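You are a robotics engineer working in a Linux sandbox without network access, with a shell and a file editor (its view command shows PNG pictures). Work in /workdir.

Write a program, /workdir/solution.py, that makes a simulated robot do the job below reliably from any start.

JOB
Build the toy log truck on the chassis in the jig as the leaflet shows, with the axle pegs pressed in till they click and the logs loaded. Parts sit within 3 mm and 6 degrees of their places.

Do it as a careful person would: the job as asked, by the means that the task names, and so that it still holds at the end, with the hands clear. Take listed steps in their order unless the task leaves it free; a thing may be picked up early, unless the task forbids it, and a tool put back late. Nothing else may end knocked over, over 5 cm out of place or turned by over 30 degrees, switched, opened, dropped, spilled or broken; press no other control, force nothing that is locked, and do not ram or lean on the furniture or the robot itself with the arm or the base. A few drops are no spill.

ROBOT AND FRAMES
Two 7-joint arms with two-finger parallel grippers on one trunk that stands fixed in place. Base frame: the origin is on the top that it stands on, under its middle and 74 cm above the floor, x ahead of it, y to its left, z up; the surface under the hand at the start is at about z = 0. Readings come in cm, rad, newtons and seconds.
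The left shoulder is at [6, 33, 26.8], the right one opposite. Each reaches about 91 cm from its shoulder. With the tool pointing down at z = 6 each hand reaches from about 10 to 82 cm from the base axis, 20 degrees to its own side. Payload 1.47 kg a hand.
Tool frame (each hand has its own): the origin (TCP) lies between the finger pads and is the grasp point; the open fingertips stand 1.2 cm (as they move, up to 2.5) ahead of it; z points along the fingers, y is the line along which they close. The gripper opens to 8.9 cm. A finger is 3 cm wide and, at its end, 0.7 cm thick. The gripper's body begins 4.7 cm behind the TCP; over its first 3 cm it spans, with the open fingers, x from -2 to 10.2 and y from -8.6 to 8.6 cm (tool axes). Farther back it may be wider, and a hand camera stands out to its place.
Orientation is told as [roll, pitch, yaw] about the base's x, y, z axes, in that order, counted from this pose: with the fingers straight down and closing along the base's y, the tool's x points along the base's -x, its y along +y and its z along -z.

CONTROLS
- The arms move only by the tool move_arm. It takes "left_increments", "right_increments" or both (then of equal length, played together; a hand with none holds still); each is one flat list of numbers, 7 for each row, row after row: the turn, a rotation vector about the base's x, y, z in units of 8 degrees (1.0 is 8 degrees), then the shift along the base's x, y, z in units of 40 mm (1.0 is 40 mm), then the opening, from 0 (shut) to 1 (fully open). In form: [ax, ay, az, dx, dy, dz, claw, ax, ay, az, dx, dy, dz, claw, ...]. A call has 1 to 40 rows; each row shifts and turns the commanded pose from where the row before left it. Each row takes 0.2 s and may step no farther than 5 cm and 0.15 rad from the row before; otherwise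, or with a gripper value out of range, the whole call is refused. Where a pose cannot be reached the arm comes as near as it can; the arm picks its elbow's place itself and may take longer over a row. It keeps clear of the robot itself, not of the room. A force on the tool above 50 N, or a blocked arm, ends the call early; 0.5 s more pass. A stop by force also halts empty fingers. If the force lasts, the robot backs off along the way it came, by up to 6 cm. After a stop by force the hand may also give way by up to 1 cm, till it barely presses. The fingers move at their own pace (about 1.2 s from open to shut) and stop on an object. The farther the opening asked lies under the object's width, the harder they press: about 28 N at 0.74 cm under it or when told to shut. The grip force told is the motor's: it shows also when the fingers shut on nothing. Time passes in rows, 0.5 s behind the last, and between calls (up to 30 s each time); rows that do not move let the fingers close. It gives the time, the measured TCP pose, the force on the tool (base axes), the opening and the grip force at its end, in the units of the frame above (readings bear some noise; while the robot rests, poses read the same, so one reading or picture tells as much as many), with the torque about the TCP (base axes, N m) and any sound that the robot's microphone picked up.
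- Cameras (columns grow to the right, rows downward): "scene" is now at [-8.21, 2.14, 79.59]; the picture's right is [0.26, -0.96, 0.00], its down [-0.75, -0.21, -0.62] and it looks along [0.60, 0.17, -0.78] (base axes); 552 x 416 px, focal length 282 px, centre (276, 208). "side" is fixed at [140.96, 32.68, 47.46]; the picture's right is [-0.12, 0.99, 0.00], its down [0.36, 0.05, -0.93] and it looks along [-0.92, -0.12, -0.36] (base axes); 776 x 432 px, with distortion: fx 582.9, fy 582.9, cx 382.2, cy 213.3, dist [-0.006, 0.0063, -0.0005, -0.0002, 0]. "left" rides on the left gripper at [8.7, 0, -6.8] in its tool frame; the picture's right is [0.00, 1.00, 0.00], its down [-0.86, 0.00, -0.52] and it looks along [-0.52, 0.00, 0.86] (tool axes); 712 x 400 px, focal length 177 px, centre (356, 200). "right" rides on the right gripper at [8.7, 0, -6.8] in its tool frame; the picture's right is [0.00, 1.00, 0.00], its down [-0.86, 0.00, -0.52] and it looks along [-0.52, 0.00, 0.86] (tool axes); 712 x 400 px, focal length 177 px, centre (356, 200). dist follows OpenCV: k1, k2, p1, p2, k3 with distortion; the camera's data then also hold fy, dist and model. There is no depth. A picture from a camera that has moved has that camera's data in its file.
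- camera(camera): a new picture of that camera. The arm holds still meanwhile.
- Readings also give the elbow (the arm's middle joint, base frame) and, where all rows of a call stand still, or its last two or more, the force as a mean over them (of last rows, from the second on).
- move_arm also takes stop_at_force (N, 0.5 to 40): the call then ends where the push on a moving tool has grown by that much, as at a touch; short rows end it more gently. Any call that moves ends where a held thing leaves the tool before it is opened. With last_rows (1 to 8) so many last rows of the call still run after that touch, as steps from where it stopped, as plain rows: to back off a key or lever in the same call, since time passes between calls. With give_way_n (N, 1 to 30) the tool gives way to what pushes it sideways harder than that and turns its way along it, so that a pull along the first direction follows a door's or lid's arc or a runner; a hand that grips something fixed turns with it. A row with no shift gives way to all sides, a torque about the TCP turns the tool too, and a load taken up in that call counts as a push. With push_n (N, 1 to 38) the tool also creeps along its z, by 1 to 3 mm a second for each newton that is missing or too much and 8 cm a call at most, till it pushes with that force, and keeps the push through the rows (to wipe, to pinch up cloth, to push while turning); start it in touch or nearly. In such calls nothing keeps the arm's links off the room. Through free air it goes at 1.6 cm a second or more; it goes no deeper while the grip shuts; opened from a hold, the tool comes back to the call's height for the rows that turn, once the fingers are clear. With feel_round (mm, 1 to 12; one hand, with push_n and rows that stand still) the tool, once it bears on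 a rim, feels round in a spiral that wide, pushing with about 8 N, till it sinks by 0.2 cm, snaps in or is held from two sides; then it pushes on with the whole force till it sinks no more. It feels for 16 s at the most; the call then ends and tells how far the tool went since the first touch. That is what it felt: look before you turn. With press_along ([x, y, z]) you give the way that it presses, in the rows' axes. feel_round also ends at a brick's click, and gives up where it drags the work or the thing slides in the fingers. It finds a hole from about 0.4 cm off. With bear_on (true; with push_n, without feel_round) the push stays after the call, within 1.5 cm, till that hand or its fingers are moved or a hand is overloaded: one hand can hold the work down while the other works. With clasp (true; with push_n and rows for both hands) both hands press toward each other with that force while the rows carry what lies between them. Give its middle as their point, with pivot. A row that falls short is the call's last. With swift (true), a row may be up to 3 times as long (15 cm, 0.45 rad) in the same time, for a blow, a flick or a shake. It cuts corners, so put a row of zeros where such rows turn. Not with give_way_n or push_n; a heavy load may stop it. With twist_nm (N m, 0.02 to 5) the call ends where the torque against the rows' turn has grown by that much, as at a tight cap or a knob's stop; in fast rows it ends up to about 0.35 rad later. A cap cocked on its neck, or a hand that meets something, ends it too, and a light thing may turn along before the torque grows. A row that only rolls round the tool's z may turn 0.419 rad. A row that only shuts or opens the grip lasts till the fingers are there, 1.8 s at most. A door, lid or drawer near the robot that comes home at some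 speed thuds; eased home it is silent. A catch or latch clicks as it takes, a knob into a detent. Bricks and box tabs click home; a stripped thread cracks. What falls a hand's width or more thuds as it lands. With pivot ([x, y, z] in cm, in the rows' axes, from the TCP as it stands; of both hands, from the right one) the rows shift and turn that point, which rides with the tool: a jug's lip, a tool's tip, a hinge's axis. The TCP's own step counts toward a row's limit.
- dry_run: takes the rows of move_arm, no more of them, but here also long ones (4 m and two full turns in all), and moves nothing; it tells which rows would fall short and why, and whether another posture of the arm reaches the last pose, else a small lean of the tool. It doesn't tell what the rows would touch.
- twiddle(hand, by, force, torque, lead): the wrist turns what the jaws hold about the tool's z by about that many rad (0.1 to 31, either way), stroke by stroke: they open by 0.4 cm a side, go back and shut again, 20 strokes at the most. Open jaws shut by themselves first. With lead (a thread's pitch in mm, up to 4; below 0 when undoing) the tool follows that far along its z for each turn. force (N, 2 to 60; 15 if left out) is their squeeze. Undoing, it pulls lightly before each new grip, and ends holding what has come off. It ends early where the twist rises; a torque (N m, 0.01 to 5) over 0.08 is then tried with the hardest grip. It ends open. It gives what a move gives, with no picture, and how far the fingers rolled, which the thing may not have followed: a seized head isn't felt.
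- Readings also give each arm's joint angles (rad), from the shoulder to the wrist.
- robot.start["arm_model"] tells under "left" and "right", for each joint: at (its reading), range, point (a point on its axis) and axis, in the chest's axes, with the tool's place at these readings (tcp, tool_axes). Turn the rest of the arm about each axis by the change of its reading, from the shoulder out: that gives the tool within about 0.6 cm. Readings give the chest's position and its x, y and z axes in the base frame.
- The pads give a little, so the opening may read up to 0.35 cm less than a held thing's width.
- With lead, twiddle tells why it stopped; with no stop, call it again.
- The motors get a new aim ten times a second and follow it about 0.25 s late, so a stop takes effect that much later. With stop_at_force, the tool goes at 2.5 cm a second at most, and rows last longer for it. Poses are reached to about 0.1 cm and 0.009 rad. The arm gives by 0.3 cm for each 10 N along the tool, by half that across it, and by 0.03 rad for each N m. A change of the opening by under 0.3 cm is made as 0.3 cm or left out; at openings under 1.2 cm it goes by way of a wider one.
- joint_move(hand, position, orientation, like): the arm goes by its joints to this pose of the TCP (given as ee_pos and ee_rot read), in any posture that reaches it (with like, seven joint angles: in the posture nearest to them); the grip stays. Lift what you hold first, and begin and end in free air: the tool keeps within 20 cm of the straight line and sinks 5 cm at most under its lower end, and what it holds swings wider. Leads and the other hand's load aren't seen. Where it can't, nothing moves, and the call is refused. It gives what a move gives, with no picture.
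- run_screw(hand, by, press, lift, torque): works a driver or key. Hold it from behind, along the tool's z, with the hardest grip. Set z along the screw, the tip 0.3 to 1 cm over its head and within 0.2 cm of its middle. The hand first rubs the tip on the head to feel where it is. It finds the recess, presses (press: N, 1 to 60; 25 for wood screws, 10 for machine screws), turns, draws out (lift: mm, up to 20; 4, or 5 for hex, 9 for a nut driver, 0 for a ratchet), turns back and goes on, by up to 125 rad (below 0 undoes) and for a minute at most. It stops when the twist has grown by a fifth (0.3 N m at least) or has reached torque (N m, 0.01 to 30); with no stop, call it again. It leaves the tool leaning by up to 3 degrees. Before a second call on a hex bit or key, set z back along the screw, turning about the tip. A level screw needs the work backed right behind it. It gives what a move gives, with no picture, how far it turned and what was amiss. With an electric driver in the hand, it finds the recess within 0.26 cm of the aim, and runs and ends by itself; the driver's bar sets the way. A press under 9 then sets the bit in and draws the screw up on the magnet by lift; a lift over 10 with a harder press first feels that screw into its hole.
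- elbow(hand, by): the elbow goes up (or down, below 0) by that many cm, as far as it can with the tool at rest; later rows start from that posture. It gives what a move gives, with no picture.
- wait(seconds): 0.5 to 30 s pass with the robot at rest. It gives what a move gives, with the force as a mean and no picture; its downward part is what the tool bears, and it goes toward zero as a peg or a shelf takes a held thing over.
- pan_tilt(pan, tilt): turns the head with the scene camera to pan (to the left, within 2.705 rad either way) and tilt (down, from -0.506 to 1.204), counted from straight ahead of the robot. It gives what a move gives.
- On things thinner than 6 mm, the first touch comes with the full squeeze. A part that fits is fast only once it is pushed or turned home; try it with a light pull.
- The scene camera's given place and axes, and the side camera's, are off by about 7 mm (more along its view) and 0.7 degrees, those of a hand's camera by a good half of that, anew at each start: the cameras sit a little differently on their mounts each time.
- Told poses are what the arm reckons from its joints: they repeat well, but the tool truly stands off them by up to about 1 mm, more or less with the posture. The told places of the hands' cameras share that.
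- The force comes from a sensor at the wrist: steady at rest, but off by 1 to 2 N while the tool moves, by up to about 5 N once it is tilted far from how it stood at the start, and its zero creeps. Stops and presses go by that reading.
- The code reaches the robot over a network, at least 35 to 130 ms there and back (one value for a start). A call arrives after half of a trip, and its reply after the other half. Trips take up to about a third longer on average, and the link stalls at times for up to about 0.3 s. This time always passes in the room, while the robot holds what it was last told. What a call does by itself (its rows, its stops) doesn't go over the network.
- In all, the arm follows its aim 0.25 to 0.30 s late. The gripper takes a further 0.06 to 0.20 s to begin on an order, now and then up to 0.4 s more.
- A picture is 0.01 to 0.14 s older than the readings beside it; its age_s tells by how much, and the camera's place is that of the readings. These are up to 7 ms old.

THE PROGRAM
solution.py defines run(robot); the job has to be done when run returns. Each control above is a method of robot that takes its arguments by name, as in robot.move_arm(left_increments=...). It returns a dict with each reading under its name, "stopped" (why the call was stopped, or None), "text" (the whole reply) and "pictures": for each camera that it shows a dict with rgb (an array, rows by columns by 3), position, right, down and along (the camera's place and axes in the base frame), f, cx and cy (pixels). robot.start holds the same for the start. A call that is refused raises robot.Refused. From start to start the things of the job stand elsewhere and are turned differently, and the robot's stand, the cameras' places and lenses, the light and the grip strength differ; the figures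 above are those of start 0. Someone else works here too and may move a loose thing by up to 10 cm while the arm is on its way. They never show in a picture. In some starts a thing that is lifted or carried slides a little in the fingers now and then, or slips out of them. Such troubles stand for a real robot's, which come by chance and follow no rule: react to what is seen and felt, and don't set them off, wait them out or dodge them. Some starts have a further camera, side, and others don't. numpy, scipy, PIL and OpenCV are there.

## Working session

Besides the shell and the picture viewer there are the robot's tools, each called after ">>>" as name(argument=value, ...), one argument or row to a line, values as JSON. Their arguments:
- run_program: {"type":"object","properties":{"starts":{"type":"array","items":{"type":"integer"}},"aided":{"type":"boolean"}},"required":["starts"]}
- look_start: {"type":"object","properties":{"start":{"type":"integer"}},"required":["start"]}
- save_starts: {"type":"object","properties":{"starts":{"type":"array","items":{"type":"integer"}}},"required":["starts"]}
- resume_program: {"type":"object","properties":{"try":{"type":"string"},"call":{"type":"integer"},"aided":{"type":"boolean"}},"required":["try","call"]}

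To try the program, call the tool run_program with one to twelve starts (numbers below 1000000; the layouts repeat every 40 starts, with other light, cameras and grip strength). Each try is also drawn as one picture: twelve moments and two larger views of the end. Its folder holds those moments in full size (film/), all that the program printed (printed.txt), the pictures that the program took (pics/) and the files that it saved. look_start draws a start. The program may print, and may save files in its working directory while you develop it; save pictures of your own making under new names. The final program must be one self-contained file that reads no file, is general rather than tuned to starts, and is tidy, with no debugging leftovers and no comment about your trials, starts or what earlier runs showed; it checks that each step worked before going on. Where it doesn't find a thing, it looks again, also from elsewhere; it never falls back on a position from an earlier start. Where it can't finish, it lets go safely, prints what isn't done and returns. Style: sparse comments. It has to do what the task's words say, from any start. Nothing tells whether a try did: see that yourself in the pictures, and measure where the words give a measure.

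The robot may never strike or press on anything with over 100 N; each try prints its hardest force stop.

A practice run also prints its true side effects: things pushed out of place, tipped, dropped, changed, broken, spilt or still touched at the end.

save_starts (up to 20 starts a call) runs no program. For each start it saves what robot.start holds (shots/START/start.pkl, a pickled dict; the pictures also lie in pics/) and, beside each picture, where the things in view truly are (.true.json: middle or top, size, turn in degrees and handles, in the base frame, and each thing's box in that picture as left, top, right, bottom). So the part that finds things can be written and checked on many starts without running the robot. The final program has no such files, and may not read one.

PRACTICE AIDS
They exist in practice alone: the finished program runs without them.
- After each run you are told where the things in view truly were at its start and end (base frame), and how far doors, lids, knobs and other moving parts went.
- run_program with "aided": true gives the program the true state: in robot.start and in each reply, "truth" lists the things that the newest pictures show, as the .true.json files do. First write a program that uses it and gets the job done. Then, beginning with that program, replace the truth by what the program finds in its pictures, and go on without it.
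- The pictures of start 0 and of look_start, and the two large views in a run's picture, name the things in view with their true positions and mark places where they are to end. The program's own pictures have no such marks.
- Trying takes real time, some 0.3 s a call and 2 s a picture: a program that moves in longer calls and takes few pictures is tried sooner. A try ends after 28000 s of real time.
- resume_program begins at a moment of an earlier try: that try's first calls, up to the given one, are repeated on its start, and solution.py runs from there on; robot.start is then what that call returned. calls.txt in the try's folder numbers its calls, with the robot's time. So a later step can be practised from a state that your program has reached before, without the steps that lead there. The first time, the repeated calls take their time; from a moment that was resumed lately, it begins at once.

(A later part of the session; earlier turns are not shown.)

View /workdir/runs/060_start304/film.png

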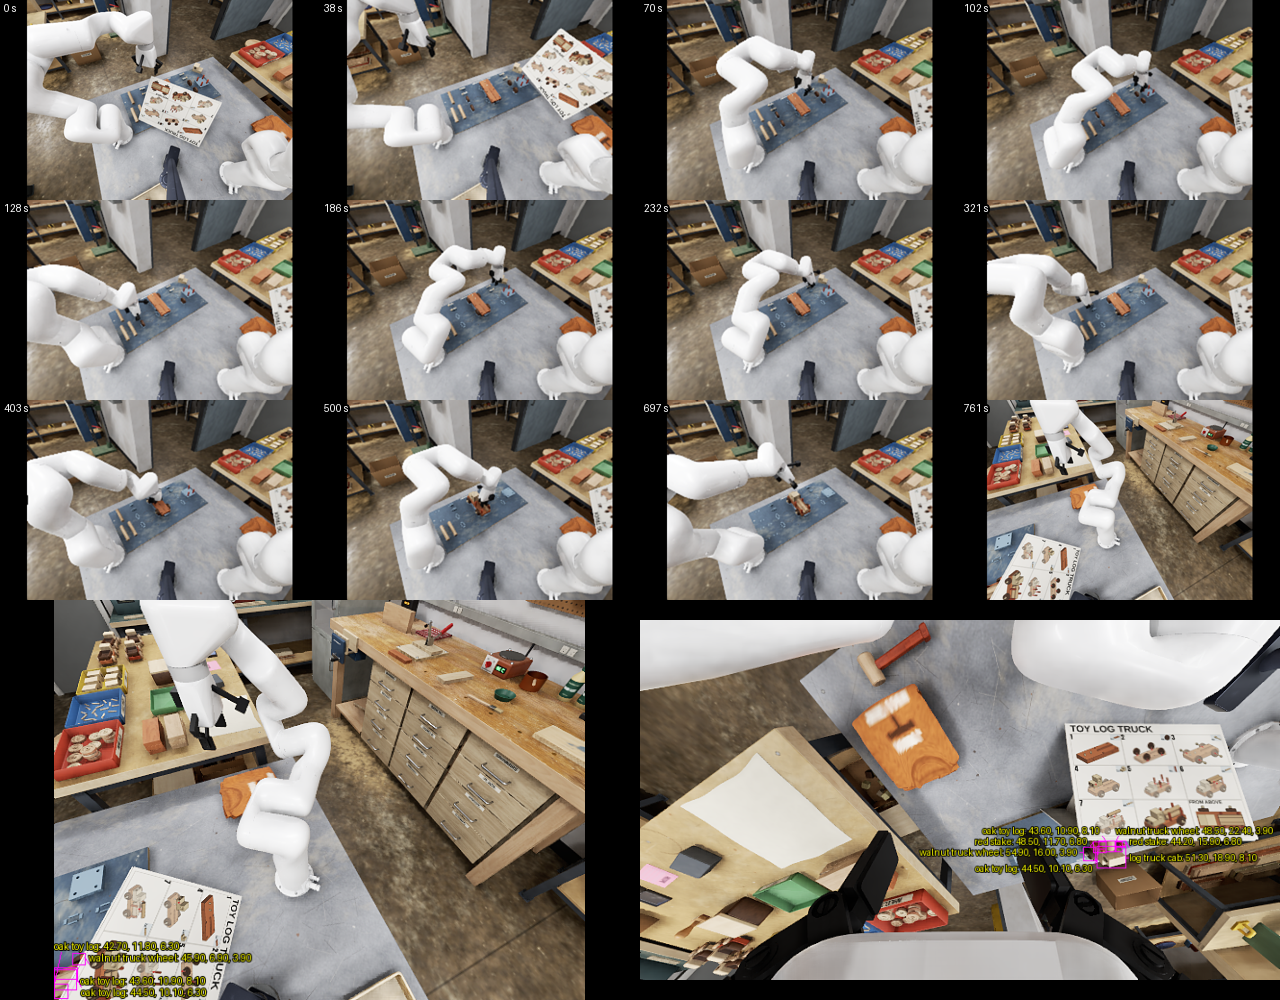

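>>> run_program(
  starts=[308,309,310,311,312,313,314,315,316,317,318,319],
)

```text
start 308: the program ran to its end; ended at 782 s after 517 calls; force stops 0; side effects: none; picture: runs/061_start308/film.png
truly, at the start (base frame, cm): log truck cab middle [85.0, 8.7, 4.3], turned -155.0 degrees; walnut truck wheel middle [66.8, 8.8, 3.9], turned 45.0 degrees; walnut truck wheel middle [41.3, 34.2, 3.9], turned 45.0 degrees; walnut truck wheel middle [61.1, 3.1, 3.9], turned 45.0 degrees; walnut truck wheel middle [35.7, 28.6, 3.9], turned 45.0 degrees; red stake middle [72.1, 3.5, 4.3], turned 135.0 degrees; red stake middle [68.2, -0.4, 4.3], turned 135.0 degrees; red stake middle [76.0, -0.4, 4.3], turned 135.0 degrees; red stake middle [72.1, -4.2, 4.3], turned 135.0 degrees; oak toy log middle [31.2, 34.6, 2.5], turned 135.0 degrees; oak toy log middle [27.3, 38.5, 2.5], turned 135.0 degrees; oak toy log middle [39.3, 47.0, 2.5], turned 135.0 degrees; headed axle peg middle [74.9, 17.1, 3.2], turned -136.0 degrees; headed axle peg middle [49.6, 42.3, 3.2], turned -135.0 degrees; headed axle peg middle [71.3, 13.5, 3.2], turned -136.0 degrees; headed axle peg middle [46.1, 38.8, 3.2], turned -135.0 degrees
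truly, at the end (base frame, cm): log truck cab middle [58.4, 25.9, 8.1], turned 135.0 degrees; walnut truck wheel middle [61.9, 23.1, 3.9], turned -128.0 degrees; walnut truck wheel middle [55.5, 29.5, 3.9], turned -134.0 degrees; walnut truck wheel middle [46.5, 20.4, 3.9], turned 47.0 degrees; walnut truck wheel middle [52.9, 14.0, 3.9], turned -135.0 degrees; red stake middle [51.2, 23.0, 6.8], turned 165.0 degrees; red stake middle [45.6, 17.3, 6.8], turned 165.0 degrees; red stake middle [55.6, 18.7, 6.8], turned -165.0 degrees; red stake middle [50.0, 13.0, 6.8], turned 151.0 degrees; oak toy log middle [51.6, 17.0, 6.3], turned 136.0 degrees; oak toy log middle [49.7, 19.0, 6.3], turned 135.0 degrees; oak toy log middle [50.6, 18.0, 8.0], turned 135.0 degrees; headed axle peg middle [61.7, 23.4, 3.9], turned -135.0 degrees; headed axle peg middle [55.8, 29.2, 3.9], turned -134.0 degrees; headed axle peg middle [52.7, 14.3, 3.9], turned -134.0 degrees; headed axle peg middle [46.8, 20.0, 3.9], turned -135.0 degrees
Setback: the wheel slipped out of the fingers
The truck is built.

start 309: the program ran to its end; ended at 573 s after 414 calls; force stops 0; side effects: none; picture: runs/061_start309/film.png
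truly, at the start (base frame, cm): log truck cab middle [62.6, -2.4, 4.3], turned 8.0 degrees; walnut truck wheel middle [66.8, 15.9, 3.9], turned 45.0 degrees; walnut truck wheel middle [41.3, 41.3, 3.9], turned 45.0 degrees; walnut truck wheel middle [61.1, 10.2, 3.9], turned 45.0 degrees; walnut truck wheel middle [35.7, 35.7, 3.9], turned 45.0 degrees; red stake middle [72.1, 10.6, 4.3], turned 135.0 degrees; red stake middle [68.2, 6.7, 4.3], turned 135.0 degrees; red stake middle [76.0, 6.7, 4.3], turned 135.0 degrees; red stake middle [72.1, 2.8, 4.3], turned 135.0 degrees; oak toy log middle [31.2, 41.7, 2.5], turned 135.0 degrees; oak toy log middle [27.3, 45.6, 2.5], turned 135.0 degrees; oak toy log middle [39.3, 54.0, 2.5], turned 135.0 degrees; headed axle peg middle [74.9, 24.1, 3.2], turned -136.0 degrees; headed axle peg middle [49.6, 49.4, 3.2], turned -135.0 degrees; headed axle peg middle [71.3, 20.6, 3.2], turned -136.0 degrees; headed axle peg middle [46.1, 45.9, 3.2], turned -135.0 degrees
truly, at the end (base frame, cm): log truck cab middle [58.4, 32.9, 8.1], turned 136.0 degrees; walnut truck wheel middle [62.0, 30.0, 3.9], turned -135.0 degrees; walnut truck wheel middle [55.5, 36.5, 3.9], turned -135.0 degrees; walnut truck wheel middle [52.9, 21.0, 3.9], turned 45.0 degrees; walnut truck wheel middle [46.5, 27.4, 3.9], turned 47.0 degrees; red stake middle [51.2, 30.1, 6.8], turned 165.0 degrees; red stake middle [45.6, 24.4, 6.8], turned 150.0 degrees; red stake middle [55.5, 25.7, 6.8], turned 150.0 degrees; red stake middle [49.9, 20.1, 6.8], turned 165.0 degrees; oak toy log middle [51.5, 24.3, 6.3], turned 135.0 degrees; oak toy log middle [49.6, 26.1, 6.3], turned 135.0 degrees; oak toy log middle [50.6, 25.2, 8.1], turned 135.0 degrees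; headed axle peg middle [61.7, 30.3, 3.9], turned -135.0 degrees; headed axle peg middle [55.8, 36.2, 3.9], turned -135.0 degrees; headed axle peg middle [52.7, 21.3, 3.9], turned -134.0 degrees; headed axle peg middle [46.8, 27.1, 3.9], turned -135.0 degrees
The truck is built.

start 310: the program ran to its end; ended at 683 s after 474 calls; force stops 0; side effects: none; picture: runs/061_start310/film.png
truly, at the start (base frame, cm): log truck cab middle [88.9, 19.1, 3.7], turned 127.0 degrees; walnut truck wheel middle [66.8, 15.9, 3.9], turned 45.0 degrees; walnut truck wheel middle [41.3, 41.3, 3.9], turned 45.0 degrees; walnut truck wheel middle [61.1, 10.2, 3.9], turned 45.0 degrees; walnut truck wheel middle [35.7, 35.7, 3.9], turned 45.0 degrees; red stake middle [72.1, 10.6, 4.3], turned 135.0 degrees; red stake middle [68.2, 6.7, 4.3], turned 135.0 degrees; red stake middle [76.0, 6.7, 4.3], turned 135.0 degrees; red stake middle [72.1, 2.8, 4.3], turned 135.0 degrees; oak toy log middle [31.2, 41.7, 2.5], turned 135.0 degrees; oak toy log middle [27.3, 45.6, 2.5], turned 135.0 degrees; oak toy log middle [39.3, 54.0, 2.5], turned 135.0 degrees; headed axle peg middle [74.9, 24.1, 3.2], turned -136.0 degrees; headed axle peg middle [49.6, 49.4, 3.2], turned -135.0 degrees; headed axle peg middle [71.3, 20.6, 3.2], turned -136.0 degrees; headed axle peg middle [46.1, 45.9, 3.2], turned -135.0 degrees
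truly, at the end (base frame, cm): log truck cab middle [58.4, 33.0, 8.1], turned 136.0 degrees; walnut truck wheel middle [62.0, 30.1, 3.9], turned -135.0 degrees; walnut truck wheel middle [55.5, 36.5, 3.9], turned -135.0 degrees; walnut truck wheel middle [52.9, 21.0, 3.9], turned 45.0 degrees; walnut truck wheel middle [46.5, 27.4, 3.9], turned 47.0 degrees; red stake middle [51.2, 30.1, 6.8], turned 165.0 degrees; red stake middle [45.6, 24.4, 6.8], turned 150.0 degrees; red stake middle [55.5, 25.8, 6.8], turned 150.0 degrees; red stake middle [49.9, 20.1, 6.8], turned 166.0 degrees; oak toy log middle [51.5, 24.1, 6.3], turned 135.0 degrees; oak toy log middle [49.7, 26.0, 6.3], turned 135.0 degrees; oak toy log middle [50.7, 25.1, 8.1], turned 135.0 degrees; headed axle peg middle [61.7, 30.4, 3.9], turned -135.0 degrees; headed axle peg middle [55.8, 36.2, 3.9], turned -134.0 degrees; headed axle peg middle [52.7, 21.3, 3.9], turned -134.0 degrees; headed axle peg middle [46.8, 27.1, 3.9], turned -135.0 degrees
Setback: the cab slipped out of the fingers
The truck is built.

start 311: the program ran to its end; ended at 593 s after 424 calls; force stops 0; side effects: none; picture: runs/061_start311/film.png
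truly, at the start (base frame, cm): log truck cab middle [70.4, 24.6, 4.3], turned 170.0 degrees; walnut truck wheel middle [66.8, 8.8, 3.9], turned 45.0 degrees; walnut truck wheel middle [41.3, 34.2, 3.9], turned 45.0 degrees; walnut truck wheel middle [61.1, 3.1, 3.9], turned 45.0 degrees; walnut truck wheel middle [35.7, 28.6, 3.9], turned 45.0 degrees; red stake middle [72.1, 3.5, 4.3], turned 135.0 degrees; red stake middle [68.2, -0.4, 4.3], turned 135.0 degrees; red stake middle [76.0, -0.4, 4.3], turned 135.0 degrees; red stake middle [72.1, -4.3, 4.3], turned 135.0 degrees; oak toy log middle [31.2, 34.6, 2.5], turned 135.0 degrees; oak toy log middle [27.3, 38.5, 2.5], turned 135.0 degrees; oak toy log middle [39.3, 47.0, 2.5], turned 135.0 degrees; headed axle peg middle [74.9, 17.0, 3.2], turned -136.0 degrees; headed axle peg middle [49.6, 42.3, 3.2], turned -135.0 degrees; headed axle peg middle [71.3, 13.5, 3.2], turned -136.0 degrees; headed axle peg middle [46.1, 38.8, 3.2], turned -135.0 degrees
truly, at the end (base frame, cm): log truck cab middle [58.4, 25.9, 8.1], turned 135.0 degrees; walnut truck wheel middle [62.0, 23.0, 3.9], turned -135.0 degrees; walnut truck wheel middle [55.5, 29.5, 3.9], turned -134.0 degrees; walnut truck wheel middle [52.9, 13.9, 3.9], turned 45.0 degrees; walnut truck wheel middle [46.5, 20.4, 3.9], turned 45.0 degrees; red stake middle [51.2, 23.0, 6.8], turned 165.0 degrees; red stake middle [45.5, 17.3, 6.8], turned 166.0 degrees; red stake middle [55.5, 18.7, 6.8], turned -165.0 degrees; red stake middle [49.9, 13.0, 6.8], turned 150.0 degrees; oak toy log middle [51.5, 17.1, 6.3], turned 135.0 degrees; oak toy log middle [49.7, 18.9, 6.3], turned 135.0 degrees; oak toy log middle [50.6, 18.0, 8.1], turned 135.0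 degrees; headed axle peg middle [61.7, 23.3, 3.9], turned -135.0 degrees; headed axle peg middle [55.8, 29.2, 3.9], turned -135.0 degrees; headed axle peg middle [52.6, 14.2, 3.9], turned -135.0 degrees; headed axle peg middle [46.7, 20.1, 3.9], turned -135.0 degrees
The truck is built.

start 312: the program ran to its end; ended at 596 s after 434 calls; force stops 0; side effects: none; picture: runs/061_start312/film.png
truly, at the start (base frame, cm): log truck cab middle [71.0, 24.8, 4.3], turned 88.0 degrees; walnut truck wheel middle [66.8, 8.8, 3.9], turned 45.0 degrees; walnut truck wheel middle [41.3, 34.2, 3.9], turned 45.0 degrees; walnut truck wheel middle [61.1, 3.1, 3.9], turned 45.0 degrees; walnut truck wheel middle [35.7, 28.6, 3.9], turned 45.0 degrees; red stake middle [72.1, 3.5, 4.3], turned 135.0 degrees; red stake middle [68.2, -0.4, 4.3], turned 135.0 degrees; red stake middle [76.0, -0.4, 4.3], turned 135.0 degrees; red stake middle [72.1, -4.2, 4.3], turned 135.0 degrees; oak toy log middle [31.2, 34.6, 2.5], turned 135.0 degrees; oak toy log middle [27.3, 38.5, 2.5], turned 135.0 degrees; oak toy log middle [39.3, 47.0, 2.5], turned 135.0 degrees; headed axle peg middle [74.9, 17.1, 3.2], turned -136.0 degrees; headed axle peg middle [49.6, 42.3, 3.2], turned -135.0 degrees; headed axle peg middle [71.3, 13.5, 3.2], turned -136.0 degrees; headed axle peg middle [46.1, 38.8, 3.2], turned -135.0 degrees
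truly, at the end (base frame, cm): log truck cab middle [58.4, 25.9, 8.1], turned 135.0 degrees; walnut truck wheel middle [62.0, 23.0, 3.9], turned -135.0 degrees; walnut truck wheel middle [55.5, 29.5, 3.9], turned -135.0 degrees; walnut truck wheel middle [52.9, 14.0, 3.9], turned 45.0 degrees; walnut truck wheel middle [46.5, 20.4, 3.9], turned 45.0 degrees; red stake middle [51.2, 23.0, 6.8], turned 165.0 degrees; red stake middle [45.5, 17.3, 6.8], turned 165.0 degrees; red stake middle [55.5, 18.7, 6.8], turned -165.0 degrees; red stake middle [49.8, 13.1, 6.8], turned 150.0 degrees; oak toy log middle [51.5, 17.2, 6.3], turned 135.0 degrees; oak toy log middle [49.6, 19.0, 6.3], turned 135.0 degrees; oak toy log middle [50.6, 18.0, 8.1], turned 135.0 degrees; headed axle peg middle [61.6, 23.3, 3.9], turned -135.0 degrees; headed axle peg middle [55.8, 29.1, 3.9], turned -135.0 degrees; headed axle peg middle [52.6, 14.2, 3.9], turned -135.0 degrees; headed axle peg middle [46.7, 20.1, 3.9], turned -135.0 degrees
The truck is built.

start 313: the program ran to its end; ended at 560 s after 398 calls; force stops 0; side effects: none; picture: runs/061_start313/film.png
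truly, at the start (base frame, cm): log truck cab middle [51.4, 8.0, 4.3], turned -94.0 degrees; walnut truck wheel middle [66.8, 15.9, 3.9], turned 45.0 degrees; walnut truck wheel middle [41.3, 41.3, 3.9], turned 45.0 degrees; walnut truck wheel middle [61.1, 10.2, 3.9], turned 45.0 degrees; walnut truck wheel middle [35.7, 35.7, 3.9], turned 45.0 degrees; red stake middle [72.1, 10.6, 4.3], turned 135.0 degrees; red stake middle [68.2, 6.7, 4.3], turned 135.0 degrees; red stake middle [76.0, 6.7, 4.3], turned 135.0 degrees; red stake middle [72.1, 2.8, 4.3], turned 135.0 degrees; oak toy log middle [31.2, 41.7, 2.5], turned 135.0 degrees; oak toy log middle [27.3, 45.6, 2.5], turned 135.0 degrees; oak toy log middle [39.3, 54.0, 2.5], turned 135.0 degrees; headed axle peg middle [74.9, 24.1, 3.2], turned -136.0 degrees; headed axle peg middle [49.6, 49.4, 3.2], turned -135.0 degrees; headed axle peg middle [71.3, 20.6, 3.2], turned -136.0 degrees; headed axle peg middle [46.1, 45.9, 3.2], turned -135.0 degrees
truly, at the end (base frame, cm): log truck cab middle [58.5, 33.0, 8.1], turned 135.0 degrees; walnut truck wheel middle [62.0, 30.1, 3.9], turned -135.0 degrees; walnut truck wheel middle [55.6, 36.5, 3.9], turned -135.0 degrees; walnut truck wheel middle [53.0, 21.0, 3.9], turned 45.0 degrees; walnut truck wheel middle [46.5, 27.5, 3.9], turned 46.0 degrees; red stake middle [51.2, 30.1, 6.8], turned 165.0 degrees; red stake middle [45.6, 24.4, 6.8], turned 150.0 degrees; red stake middle [55.6, 25.8, 6.8], turned 150.0 degrees; red stake middle [50.0, 20.1, 6.8], turned 165.0 degrees; oak toy log middle [51.5, 24.2, 6.3], turned 135.0 degrees; oak toy log middle [49.7, 26.1, 6.3], turned 135.0 degrees; oak toy log middle [50.5, 25.1, 8.1], turned 135.0 degrees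; headed axle peg middle [61.7, 30.4, 3.9], turned -135.0 degrees; headed axle peg middle [55.9, 36.2, 3.9], turned -135.0 degrees; headed axle peg middle [52.7, 21.3, 3.9], turned -135.0 degrees; headed axle peg middle [46.8, 27.1, 3.9], turned -135.0 degrees
The truck is built.

start 314: the program ran to its end; ended at 654 s after 441 calls; force stops 0; side effects: none; picture: runs/061_start314/film.png
truly, at the start (base frame, cm): log truck cab middle [87.7, 19.1, 3.6], turned 48.0 degrees; walnut truck wheel middle [66.8, 15.9, 3.9], turned 45.0 degrees; walnut truck wheel middle [41.3, 41.3, 3.9], turned 45.0 degrees; walnut truck wheel middle [61.1, 10.2, 3.9], turned 45.0 degrees; walnut truck wheel middle [35.7, 35.7, 3.9], turned 45.0 degrees; red stake middle [72.1, 10.6, 4.3], turned 135.0 degrees; red stake middle [68.2, 6.7, 4.3], turned 135.0 degrees; red stake middle [76.0, 6.7, 4.3], turned 135.0 degrees; red stake middle [72.1, 2.8, 4.3], turned 135.0 degrees; oak toy log middle [31.2, 41.7, 2.5], turned 135.0 degrees; oak toy log middle [27.3, 45.6, 2.5], turned 135.0 degrees; oak toy log middle [39.3, 54.0, 2.5], turned 135.0 degrees; headed axle peg middle [74.9, 24.1, 3.2], turned -136.0 degrees; headed axle peg middle [49.6, 49.4, 3.2], turned -135.0 degrees; headed axle peg middle [71.3, 20.6, 3.2], turned -136.0 degrees; headed axle peg middle [46.1, 45.9, 3.2], turned -135.0 degrees
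truly, at the end (base frame, cm): log truck cab middle [58.4, 32.9, 8.1], turned 135.0 degrees; walnut truck wheel middle [62.0, 30.0, 3.9], turned -135.0 degrees; walnut truck wheel middle [55.6, 36.5, 3.9], turned -139.0 degrees; walnut truck wheel middle [52.9, 21.1, 3.9], turned 43.0 degrees; walnut truck wheel middle [46.5, 27.5, 3.9], turned 45.0 degrees; red stake middle [51.2, 30.1, 6.8], turned 165.0 degrees; red stake middle [45.6, 24.5, 6.8], turned 150.0 degrees; red stake middle [55.5, 25.8, 6.8], turned 150.0 degrees; red stake middle [49.8, 20.2, 6.8], turned 165.0 degrees; oak toy log middle [51.4, 24.3, 6.3], turned 135.0 degrees; oak toy log middle [49.7, 26.1, 6.3], turned 134.0 degrees; oak toy log middle [50.6, 25.2, 8.1], turned 135.0 degrees; headed axle peg middle [61.7, 30.3, 3.9], turned -135.0 degrees; headed axle peg middle [55.9, 36.2, 3.9], turned -135.0 degrees; headed axle peg middle [52.6, 21.3, 3.9], turned -135.0 degrees; headed axle peg middle [46.8, 27.2, 3.9], turned -136.0 degrees
Setback: the cab did not stay where it was put
The truck is built.

start 315: the program ran to its end; ended at 569 s after 410 calls; force stops 0; side effects: none; picture: runs/061_start315/film.png
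truly, at the start (base frame, cm): log truck cab middle [82.6, 10.2, 4.3], turned 52.0 degrees; walnut truck wheel middle [66.8, 15.9, 3.9], turned 45.0 degrees; walnut truck wheel middle [41.3, 41.3, 3.9], turned 45.0 degrees; walnut truck wheel middle [61.1, 10.2, 3.9], turned 45.0 degrees; walnut truck wheel middle [35.7, 35.7, 3.9], turned 45.0 degrees; red stake middle [72.1, 10.6, 4.3], turned 135.0 degrees; red stake middle [68.2, 6.7, 4.3], turned 135.0 degrees; red stake middle [76.0, 6.7, 4.3], turned 135.0 degrees; red stake middle [72.1, 2.8, 4.3], turned 135.0 degrees; oak toy log middle [31.2, 41.7, 2.5], turned 135.0 degrees; oak toy log middle [27.3, 45.6, 2.5], turned 135.0 degrees; oak toy log middle [39.3, 54.0, 2.5], turned 135.0 degrees; headed axle peg middle [74.9, 24.1, 3.2], turned -136.0 degrees; headed axle peg middle [49.6, 49.4, 3.2], turned -135.0 degrees; headed axle peg middle [71.3, 20.6, 3.2], turned -136.0 degrees; headed axle peg middle [46.1, 45.9, 3.2], turned -135.0 degrees
truly, at the end (base frame, cm): log truck cab middle [58.4, 32.9, 8.1], turned 135.0 degrees; walnut truck wheel middle [62.0, 30.1, 3.9], turned -135.0 degrees; walnut truck wheel middle [55.6, 36.5, 3.9], turned -135.0 degrees; walnut truck wheel middle [52.9, 21.0, 3.9], turned 45.0 degrees; walnut truck wheel middle [46.5, 27.5, 3.9], turned 47.0 degrees; red stake middle [51.3, 30.0, 6.8], turned 165.0 degrees; red stake middle [45.7, 24.4, 6.8], turned 150.0 degrees; red stake middle [55.5, 25.8, 6.8], turned 149.0 degrees; red stake middle [49.9, 20.1, 6.8], turned 165.0 degrees; oak toy log middle [51.5, 24.2, 6.3], turned 135.0 degrees; oak toy log middle [49.7, 25.9, 6.3], turned 135.0 degrees; oak toy log middle [50.7, 25.1, 8.1], turned 135.0 degrees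; headed axle peg middle [61.7, 30.4, 3.9], turned -135.0 degrees; headed axle peg middle [55.8, 36.2, 3.9], turned -135.0 degrees; headed axle peg middle [52.7, 21.3, 3.9], turned -133.0 degrees; headed axle peg middle [46.8, 27.1, 3.9], turned -135.0 degrees
The truck is built.

start 316: the program ran to its end; ended at 706 s after 470 calls; force stops 0; side effects: none; picture: runs/061_start316/film.png
truly, at the start (base frame, cm): log truck cab middle [63.7, 3.0, 4.3], turned 62.0 degrees; walnut truck wheel middle [59.7, -12.4, 3.9], turned 45.0 degrees; walnut truck wheel middle [34.3, 13.0, 3.9], turned 45.0 degrees; walnut truck wheel middle [54.0, -18.1, 3.9], turned 45.0 degrees; walnut truck wheel middle [28.6, 7.4, 3.9], turned 45.0 degrees; red stake middle [65.1, -17.7, 4.3], turned 135.0 degrees; red stake middle [61.2, -21.6, 4.3], turned 135.0 degrees; red stake middle [68.9, -21.6, 4.3], turned 135.0 degrees; red stake middle [65.0, -25.5, 4.3], turned 135.0 degrees; oak toy log middle [24.1, 13.4, 2.5], turned 135.0 degrees; oak toy log middle [20.2, 17.3, 2.5], turned 135.0 degrees; oak toy log middle [32.2, 25.8, 2.5], turned 135.0 degrees; headed axle peg middle [67.8, -4.2, 3.2], turned -136.0 degrees; headed axle peg middle [42.5, 21.1, 3.2], turned -135.0 degrees; headed axle peg middle [64.2, -7.7, 3.2], turned -136.0 degrees; headed axle peg middle [39.0, 17.6, 3.2], turned -135.0 degrees
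truly, at the end (base frame, cm): log truck cab middle [51.3, 4.7, 8.1], turned 135.0 degrees; walnut truck wheel middle [54.9, 1.8, 3.9], turned 45.0 degrees; walnut truck wheel middle [48.5, 8.2, 3.9], turned -135.0 degrees; walnut truck wheel middle [45.9, -7.3, 3.9], turned 45.0 degrees; walnut truck wheel middle [39.4, -0.8, 3.9], turned 47.0 degrees; red stake middle [44.2, 1.8, 6.8], turned -165.0 degrees; red stake middle [38.5, -3.9, 6.8], turned 75.0 degrees; red stake middle [48.5, -2.6, 6.8], turned 180.0 degrees; red stake middle [42.9, -8.2, 6.8], turned 90.0 degrees; oak toy log middle [44.5, -4.2, 6.3], turned -45.0 degrees; oak toy log middle [42.6, -2.2, 6.3], turned 135.0 degrees; oak toy log middle [43.4, -3.3, 8.0], turned 135.0 degrees; headed axle peg middle [54.6, 2.1, 3.9], turned -135.0 degrees; headed axle peg middle [48.8, 7.9, 3.9], turned -135.0 degrees; headed axle peg middle [45.7, -7.0, 3.9], turned -133.0 degrees; headed axle peg middle [39.8, -1.2, 3.9], turned -135.0 degrees
The truck is built.

start 317: the program ran to its end; ended at 732 s after 465 calls; force stops 0; side effects: none; picture: runs/061_start317/film.png
truly, at the start (base frame, cm): log truck cab middle [66.8, 33.7, 3.6], turned 55.0 degrees; walnut truck wheel middle [66.8, 8.8, 3.9], turned 45.0 degrees; walnut truck wheel middle [41.3, 34.2, 3.9], turned 45.0 degrees; walnut truck wheel middle [61.1, 3.1, 3.9], turned 45.0 degrees; walnut truck wheel middle [35.7, 28.6, 3.9], turned 45.0 degrees; red stake middle [72.1, 3.5, 4.3], turned 135.0 degrees; red stake middle [68.2, -0.4, 4.3], turned 135.0 degrees; red stake middle [76.0, -0.4, 4.3], turned 135.0 degrees; red stake middle [72.1, -4.3, 4.3], turned 135.0 degrees; oak toy log middle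 [31.2, 34.6, 2.5], turned 135.0 degrees; oak toy log middle [27.3, 38.5, 2.5], turned 135.0 degrees; oak toy log middle [39.3, 47.0, 2.5], turned 135.0 degrees; headed axle peg middle [74.9, 17.0, 3.2], turned -136.0 degrees; headed axle peg middle [49.6, 42.3, 3.2], turned -135.0 degrees; headed axle peg middle [71.3, 13.5, 3.2], turned -136.0 degrees; headed axle peg middle [46.1, 38.8, 3.2], turned -135.0 degrees
truly, at the end (base frame, cm): log truck cab middle [58.4, 25.9, 8.1], turned 135.0 degrees; walnut truck wheel middle [62.0, 23.0, 3.9], turned -135.0 degrees; walnut truck wheel middle [55.6, 29.4, 3.9], turned -135.0 degrees; walnut truck wheel middle [52.9, 13.9, 3.9], turned 45.0 degrees; walnut truck wheel middle [46.5, 20.4, 3.9], turned 45.0 degrees; red stake middle [51.2, 23.0, 6.8], turned 165.0 degrees; red stake middle [45.6, 17.3, 6.8], turned 165.0 degrees; red stake middle [50.0, 13.0, 6.8], turned -30.0 degrees; red stake middle [55.5, 18.7, 6.8], turned 165.0 degrees; oak toy log middle [51.4, 17.1, 6.3], turned 135.0 degrees; oak toy log middle [49.7, 19.0, 6.3], turned 135.0 degrees; oak toy log middle [50.5, 18.0, 8.1], turned 135.0 degrees; headed axle peg middle [61.7, 23.3, 3.9], turned -135.0 degrees; headed axle peg middle [55.8, 29.1, 3.9], turned -135.0 degrees; headed axle peg middle [52.7, 14.2, 3.9], turned -134.0 degrees; headed axle peg middle [46.8, 20.0, 3.9], turned -135.0 degrees
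Setback: the stake slipped out of the fingers
The truck is built.

start 318: the program ran to its end; ended at 635 s after 459 calls; force stops 0; side effects: none; picture: runs/061_start318/film.png
truly, at the start (base frame, cm): log truck cab middle [57.8, 11.0, 4.3], turned -23.0 degrees; walnut truck wheel middle [66.8, 8.8, 3.9], turned 45.0 degrees; walnut truck wheel middle [41.3, 34.2, 3.9], turned 45.0 degrees; walnut truck wheel middle [61.1, 3.1, 3.9], turned 45.0 degrees; walnut truck wheel middle [35.7, 28.6, 3.9], turned 45.0 degrees; red stake middle [72.1, 3.5, 4.3], turned 135.0 degrees; red stake middle [68.2, -0.4, 4.3], turned 135.0 degrees; red stake middle [76.0, -0.4, 4.3], turned 135.0 degrees; red stake middle [72.1, -4.3, 4.3], turned 135.0 degrees; oak toy log middle [31.2, 34.6, 2.5], turned 135.0 degrees; oak toy log middle [27.3, 38.5, 2.5], turned 135.0 degrees; oak toy log middle [39.3, 47.0, 2.5], turned 135.0 degrees; headed axle peg middle [74.9, 17.0, 3.2], turned -136.0 degrees; headed axle peg middle [49.6, 42.3, 3.2], turned -135.0 degrees; headed axle peg middle [71.3, 13.5, 3.2], turned -136.0 degrees; headed axle peg middle [46.1, 38.8, 3.2], turned -135.0 degrees
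truly, at the end (base frame, cm): log truck cab middle [58.4, 25.9, 8.1], turned 135.0 degrees; walnut truck wheel middle [61.9, 23.0, 3.9], turned -135.0 degrees; walnut truck wheel middle [55.5, 29.4, 3.9], turned -135.0 degrees; walnut truck wheel middle [52.9, 13.9, 3.9], turned 45.0 degrees; walnut truck wheel middle [46.5, 20.4, 3.9], turned 45.0 degrees; red stake middle [51.2, 22.9, 6.8], turned 165.0 degrees; red stake middle [45.5, 17.3, 6.8], turned 165.0 degrees; red stake middle [55.5, 18.6, 6.8], turned -165.0 degrees; red stake middle [49.9, 13.0, 6.8], turned 120.0 degrees; oak toy log middle [51.5, 17.2, 6.3], turned 135.0 degrees; oak toy log middle [49.7, 19.1, 6.3], turned 135.0 degrees; oak toy log middle [50.6, 18.1, 8.1], turned 135.0 degrees; headed axle peg middle [61.7, 23.3, 3.9], turned -135.0 degrees; headed axle peg middle [55.8, 29.1, 3.9], turned -135.0 degrees; headed axle peg middle [52.6, 14.2, 3.9], turned -135.0 degrees; headed axle peg middle [46.7, 20.1, 3.9], turned -135.0 degrees
Setback: the cab slipped out of the fingers
The truck is built.

start 319: the program ran to its end; ended at 597 s after 437 calls; force stops 0; side effects: none; picture: runs/061_start319/film.png
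truly, at the start (base frame, cm): log truck cab middle [58.0, 16.7, 4.3], turned -127.0 degrees; walnut truck wheel middle [66.8, 15.9, 3.9], turned 45.0 degrees; walnut truck wheel middle [41.3, 41.3, 3.9], turned 45.0 degrees; walnut truck wheel middle [61.1, 10.2, 3.9], turned 45.0 degrees; walnut truck wheel middle [35.7, 35.7, 3.9], turned 45.0 degrees; red stake middle [72.1, 10.6, 4.3], turned 135.0 degrees; red stake middle [68.2, 6.7, 4.3], turned 135.0 degrees; red stake middle [76.0, 6.7, 4.3], turned 135.0 degrees; red stake middle [72.1, 2.8, 4.3], turned 135.0 degrees; oak toy log middle [31.2, 41.7, 2.5], turned 135.0 degrees; oak toy log middle [27.3, 45.6, 2.5], turned 135.0 degrees; oak toy log middle [39.3, 54.0, 2.5], turned 135.0 degrees; headed axle peg middle [74.9, 24.1, 3.2], turned -136.0 degrees; headed axle peg middle [49.6, 49.4, 3.2], turned -135.0 degrees; headed axle peg middle [71.3, 20.6, 3.2], turned -136.0 degrees; headed axle peg middle [46.1, 45.9, 3.2], turned -135.0 degrees
truly, at the end (base frame, cm): log truck cab middle [58.4, 33.0, 8.1], turned 135.0 degrees; walnut truck wheel middle [62.0, 30.1, 3.9], turned -135.0 degrees; walnut truck wheel middle [55.6, 36.5, 3.9], turned -135.0 degrees; walnut truck wheel middle [52.9, 21.0, 3.9], turned 45.0 degrees; walnut truck wheel middle [46.5, 27.5, 3.9], turned 46.0 degrees; red stake middle [51.2, 30.2, 6.8], turned 165.0 degrees; red stake middle [45.6, 24.4, 6.8], turned 150.0 degrees; red stake middle [55.6, 25.8, 6.8], turned 150.0 degrees; red stake middle [50.0, 20.1, 6.8], turned 165.0 degrees; oak toy log middle [51.5, 24.1, 6.3], turned 135.0 degrees; oak toy log middle [49.6, 26.1, 6.3], turned 135.0 degrees; oak toy log middle [50.6, 25.1, 8.0], turned 135.0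 degrees; headed axle peg middle [61.7, 30.4, 3.9], turned -135.0 degrees; headed axle peg middle [55.9, 36.2, 3.9], turned -135.0 degrees; headed axle peg middle [52.7, 21.3, 3.9], turned -134.0 degrees; headed axle peg middle [46.8, 27.1, 3.9], turned -135.0 degrees
The truck is built.
```

```bash
cd /workdir; md5sum solution.py tmp/final060.py; python -m py_compile solution.py && echo compiles; grep -nE "open\(|pickle|truth|imwrite|\.save\(|np\.load" solution.py | head; echo ---; grep -n "#" solution.py | head -40; echo ---; ls runs/061_start314; cat runs/061_start314/printed.txt; for s in $(seq 296 319); do d=$(ls -d runs/06[01]_start$s); echo "$s clicks=$(grep -ci click $d/calls.txt) $(tr '\n' '|' < $d/printed.txt | cut -c1-220)"; done
```

```text
a80d5556558224b7f04a49f61004f895  solution.py
a80d5556558224b7f04a49f61004f895  tmp/final060.py
compiles
---
26:# ---------------------------------------------------------------- poses (4 x 4, cm)
94:# ---------------------------------------------------------------- shapes of the kit
167:# The jig's frame: origin on the bench under the chassis's middle, x toward the cab's end.
176:# Round parts have their axis along z; a peg's and a stake's origin is at its shoulder.
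231:# ---------------------------------------------------------------- seeing
448:# ---------------------------------------------------------------- finding things
596:# ---------------------------------------------------------------- the arm
751:# ---------------------------------------------------------------- planning
753:# Where a part may be pinched: point, closing direction, width, and how little that is liked.
926:# ---------------------------------------------------------------- the bench as the robot knows it
928:# The leaflet stands behind the board.
930:# Places (TCP, heading, lean) from which the hand camera takes in the board.
1209:                # A loose part may have been moved since it was seen.
1233:# ---------------------------------------------------------------- the leaflet's stand
1235:# The stand is a V of printed sheet and foot plate. Its frame: y along the fold, z out of it, the sheet toward -x.
1239:# Toppled, it rests like a tent on its two open edges. One finger then fits into the fold's end and one on top.
1243:# How dark the leaflet's nine drawings are, in rows from the fold.
1367:        # The head's bracket juts out ahead, low over the bench.
1376:# ---------------------------------------------------------------- handling parts
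1378:# How far before its release a part can first touch something, the push (N) that seats it, and how far short it may end.
1382:# A peg is let go once it is through the wheel, which then guides it as it is pressed home from behind.
1384:# The y of the bare strip of board between the holders of the wheels and those of the logs.
1408:    # A peg that comes a little high only lifts the wheel, while one that comes low jams in it.
1524:        # The pads centre the part between them and leave it as it lay in their plane.
1541:            # A log that fell near the board's end could roll off the bench, so it is drawn in low first.
1612:            # A wheel is drawn away from the chassis's side, which it could drag up.
1626:            # The wheel may have come up too, and must not fall back from there.
1819:# ---------------------------------------------------------------- the job
1822:# Costs of a plan: one that is taken at once, and one above which things are rather moved first.
---
calls.txt
film
film.png
pics
printed.txt
solution.py
Setback: the cab did not stay where it was put
The truck is built.
296 clicks=0 The truck is built.|
297 clicks=0 Setback: the wheel slipped out of the fingers|Setback: the cab slipped out of the fingers|Setback: the log slipped out of the fingers|The truck is built.|
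298 clicks=0 The truck is built.|
299 clicks=0 Setback: the stake slipped out of the fingers|Setback: the stake slipped out of the fingers|The truck is built.|
300 clicks=0 The truck is built.|
301 clicks=0 The truck is built.|
302 clicks=0 Setback: the wheel slipped out of the fingers|The truck is built.|
303 clicks=0 The truck is built.|
304 clicks=0 Setback: the log slipped out of the fingers|Setback: the log is not where it was|The truck is built.|
305 clicks=0 The truck is built.|
306 clicks=0 Setback: the log sits badly in the fingers|The truck is built.|
307 clicks=0 The truck is built.|
308 clicks=0 Setback: the wheel slipped out of the fingers|The truck is built.|
309 clicks=0 The truck is built.|
310 clicks=0 Setback: the cab slipped out of the fingers|The truck is built.|
311 clicks=0 The truck is built.|
312 clicks=0 The truck is built.|
313 clicks=0 The truck is built.|
314 clicks=0 Setback: the cab did not stay where it was put|The truck is built.|
315 clicks=0 The truck is built.|
316 clicks=0 The truck is built.|
317 clicks=0 Setback: the stake slipped out of the fingers|The truck is built.|
318 clicks=0 Setback: the cab slipped out of the fingers|The truck is built.|
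319 clicks=0 The truck is built.|
```

View /workdir/runs/061_start314/film.png

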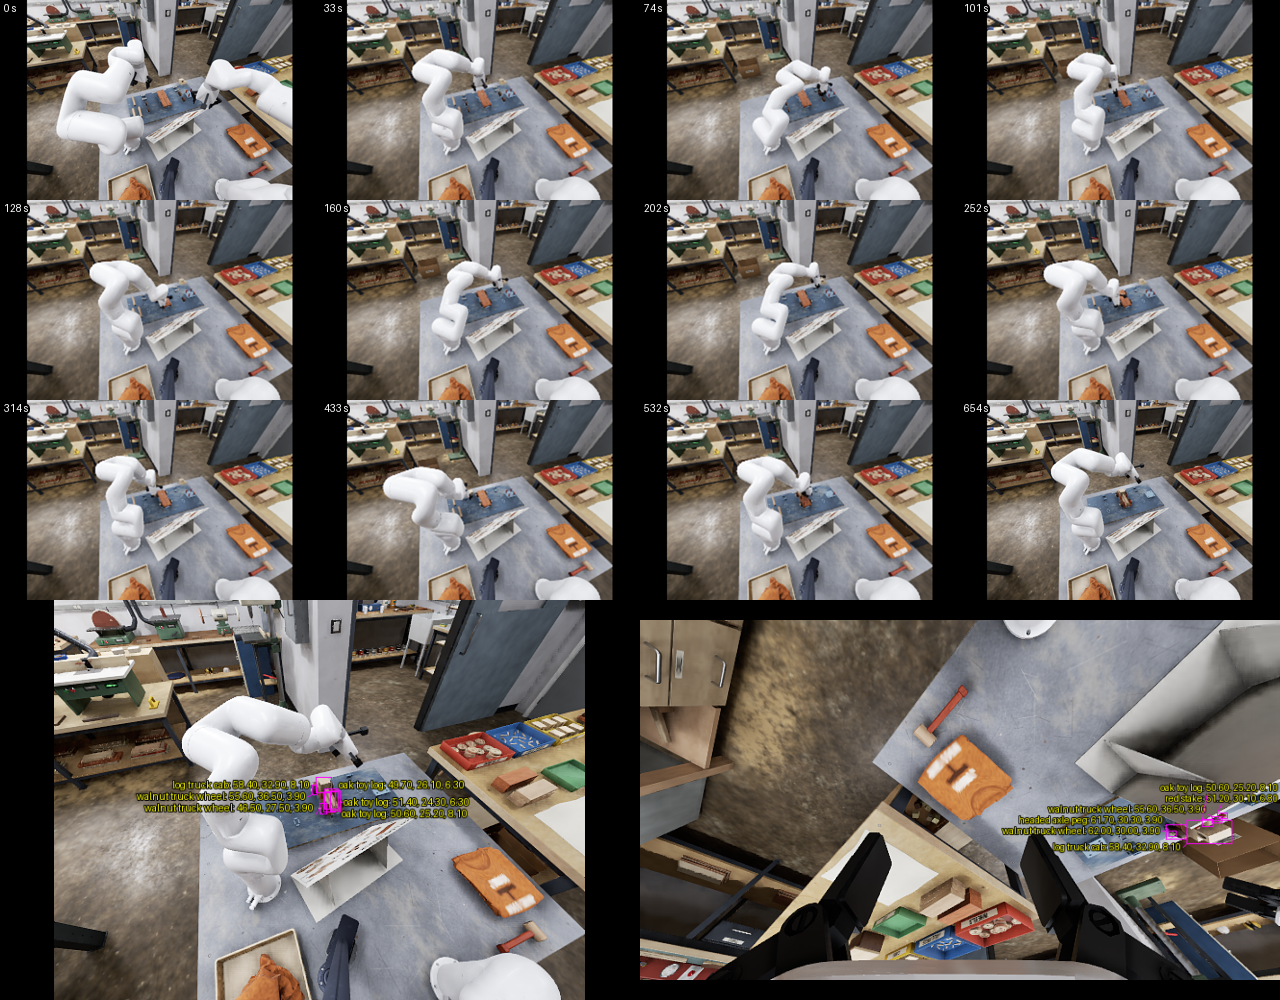

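```bash
cd /workdir; head -8 runs/061_start314/calls.txt | cut -c1-200; echo ...; grep -n -i "click" solution.py; echo; n=$(grep -n -i "def press" solution.py | head -1 | cut -d: -f1); sed -n "${n},$((n+48))p" solution.py; grep -n -B14 -A3 "did not stay where" solution.py
```

```text
1 3.4 s move_arm
2 9.5 s joint_move
3 10.3 s move_arm
4 11.6 s move_arm
5 11.7 s camera
6 12.8 s move_arm
7 13.8 s move_arm
8 13.9 s camera
...
626:        self.clicked = any(sound in str(reply.get('heard')) for sound in ('snap', 'click'))
1572:        """Pushes on in short steps till the pose, a click or the force limit, and tells what is left.
1581:            if left < 0.05 or push > limit and not guided or arm.clicked:
1638:        """Pushes against a peg's head, easing off where it binds, and tells whether it clicked."""
1644:            if arm.clicked:
1669:            raise Setback('the peg did not click')

    def press(self, part, goal):
        """Presses a started peg home with the side of the shut fingers."""
        arm, out = self.arm, goal[:3, 2]
        tool = pose(goal[:3, 3] + 2.6 * out + (finger_reach(0) - 1.3) * Z, hand_axes(-90))
        behind = shifted(tool, 3.4 * out)
        above = shifted(behind, 4 * Z)
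        arm.grip(0)
        if norm((above - arm.target)[:3, 3]) > 8:
            self.travel(above)
        self.go(arm.between(arm.target, above) + [behind], touch=10)
        part.locked = norm((arm.pose - behind)[:3, 3]) < 0.5 and self.push_home(tool, out)
        self.go([shifted(arm.pose, 0.6 * out)], 0.5)
        self.go([shifted(arm.target, 0.5 * out + 5 * Z)])
        arm.grip(4.0)
        if not part.locked:
            part.lose()
            self.jolted = True
            raise Setback('the peg did not click')

    def check_chassis(self, views):
        """Nudges the chassis back into its nest if it rides on a block, where no peg would find its hole."""
        arm, way = self.arm, self.chassis_slope(views) if self.nudges < 4 else None
        if way is None:
            return
        tool = pose(-way * (11.0, 5.1, 0) + (DECK - 1.0 + finger_reach(0)) * Z, hand_axes(-90))
        beside = shifted(tool, -1.0 * way)
        self.nudges, self.jolted, arm.opening = self.nudges + 1, True, 0
        self.travel(shifted(beside, 4 * Z))
        arm.grip(0)
        if self.go([beside], touch=6):
            self.creep(tool, -way, arm.force, 3 + self.nudges)
        self.go([shifted(arm.pose, -0.6 * way + h * Z) for h in (0, 5)])
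        raise Setback('the chassis came up out of its nest')

    def confirm(self, parts):
        views = [self.look()]
        for part in parts:
            if not self.is_there(part, views):
                part.lose()
                raise Setback(f'the {part.kind} does not sit as it should')
        return views

    def start_peg(self, peg, plan, goal):
        """Brings a peg through its wheel, and looks whether both are ready for the press."""
        self.take(peg, plan)
        left, out = standing_out(peg.pose, plan.end), goal[:3, 2]
        if left < LEAD['peg']:
            tool, unloaded = shifted(plan.end, aims('peg', goal)[0]) @ inv(self.held), self.arm.force
            self.go([shifted(tool, (left + 0.1) * out)], 0.5)
1720-    def park(self, part, plan):
1721-        if not plan:
1722-            self.shove(part)
1723-            raise Setback(f'the {part.kind} could not be taken where it lay')
1724-        for T in HOLDERS.get(part.kind, []):
1725-            if near(part.kind, plan.end, T, 0.1, 1):
1726-                return self.seat(part, plan._replace(options=[(T, 0)]), T)
1727-        self.take(part, plan)
1728-        end = self.replan(plan.options) if self.askew else plan.end
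1729-        self.set_down(end @ inv(self.held), self.way_off(part))
1730-        views = self.look_at(part.middle) or [self.look()]
1731-        part.pose, support = self.see(part, part.pose, views, belief(0.4, 5), (8, 4, 2, 1.5))
1732-        if support < 0.62:
1733-            part.lose()
1734:            raise Setback(f'the {part.kind} did not stay where it was put')
1735-
1736-    def pushes(self, part):
1737-        """Clear level shifts after which a part can be gripped, as (heading, length), the best first."""
```

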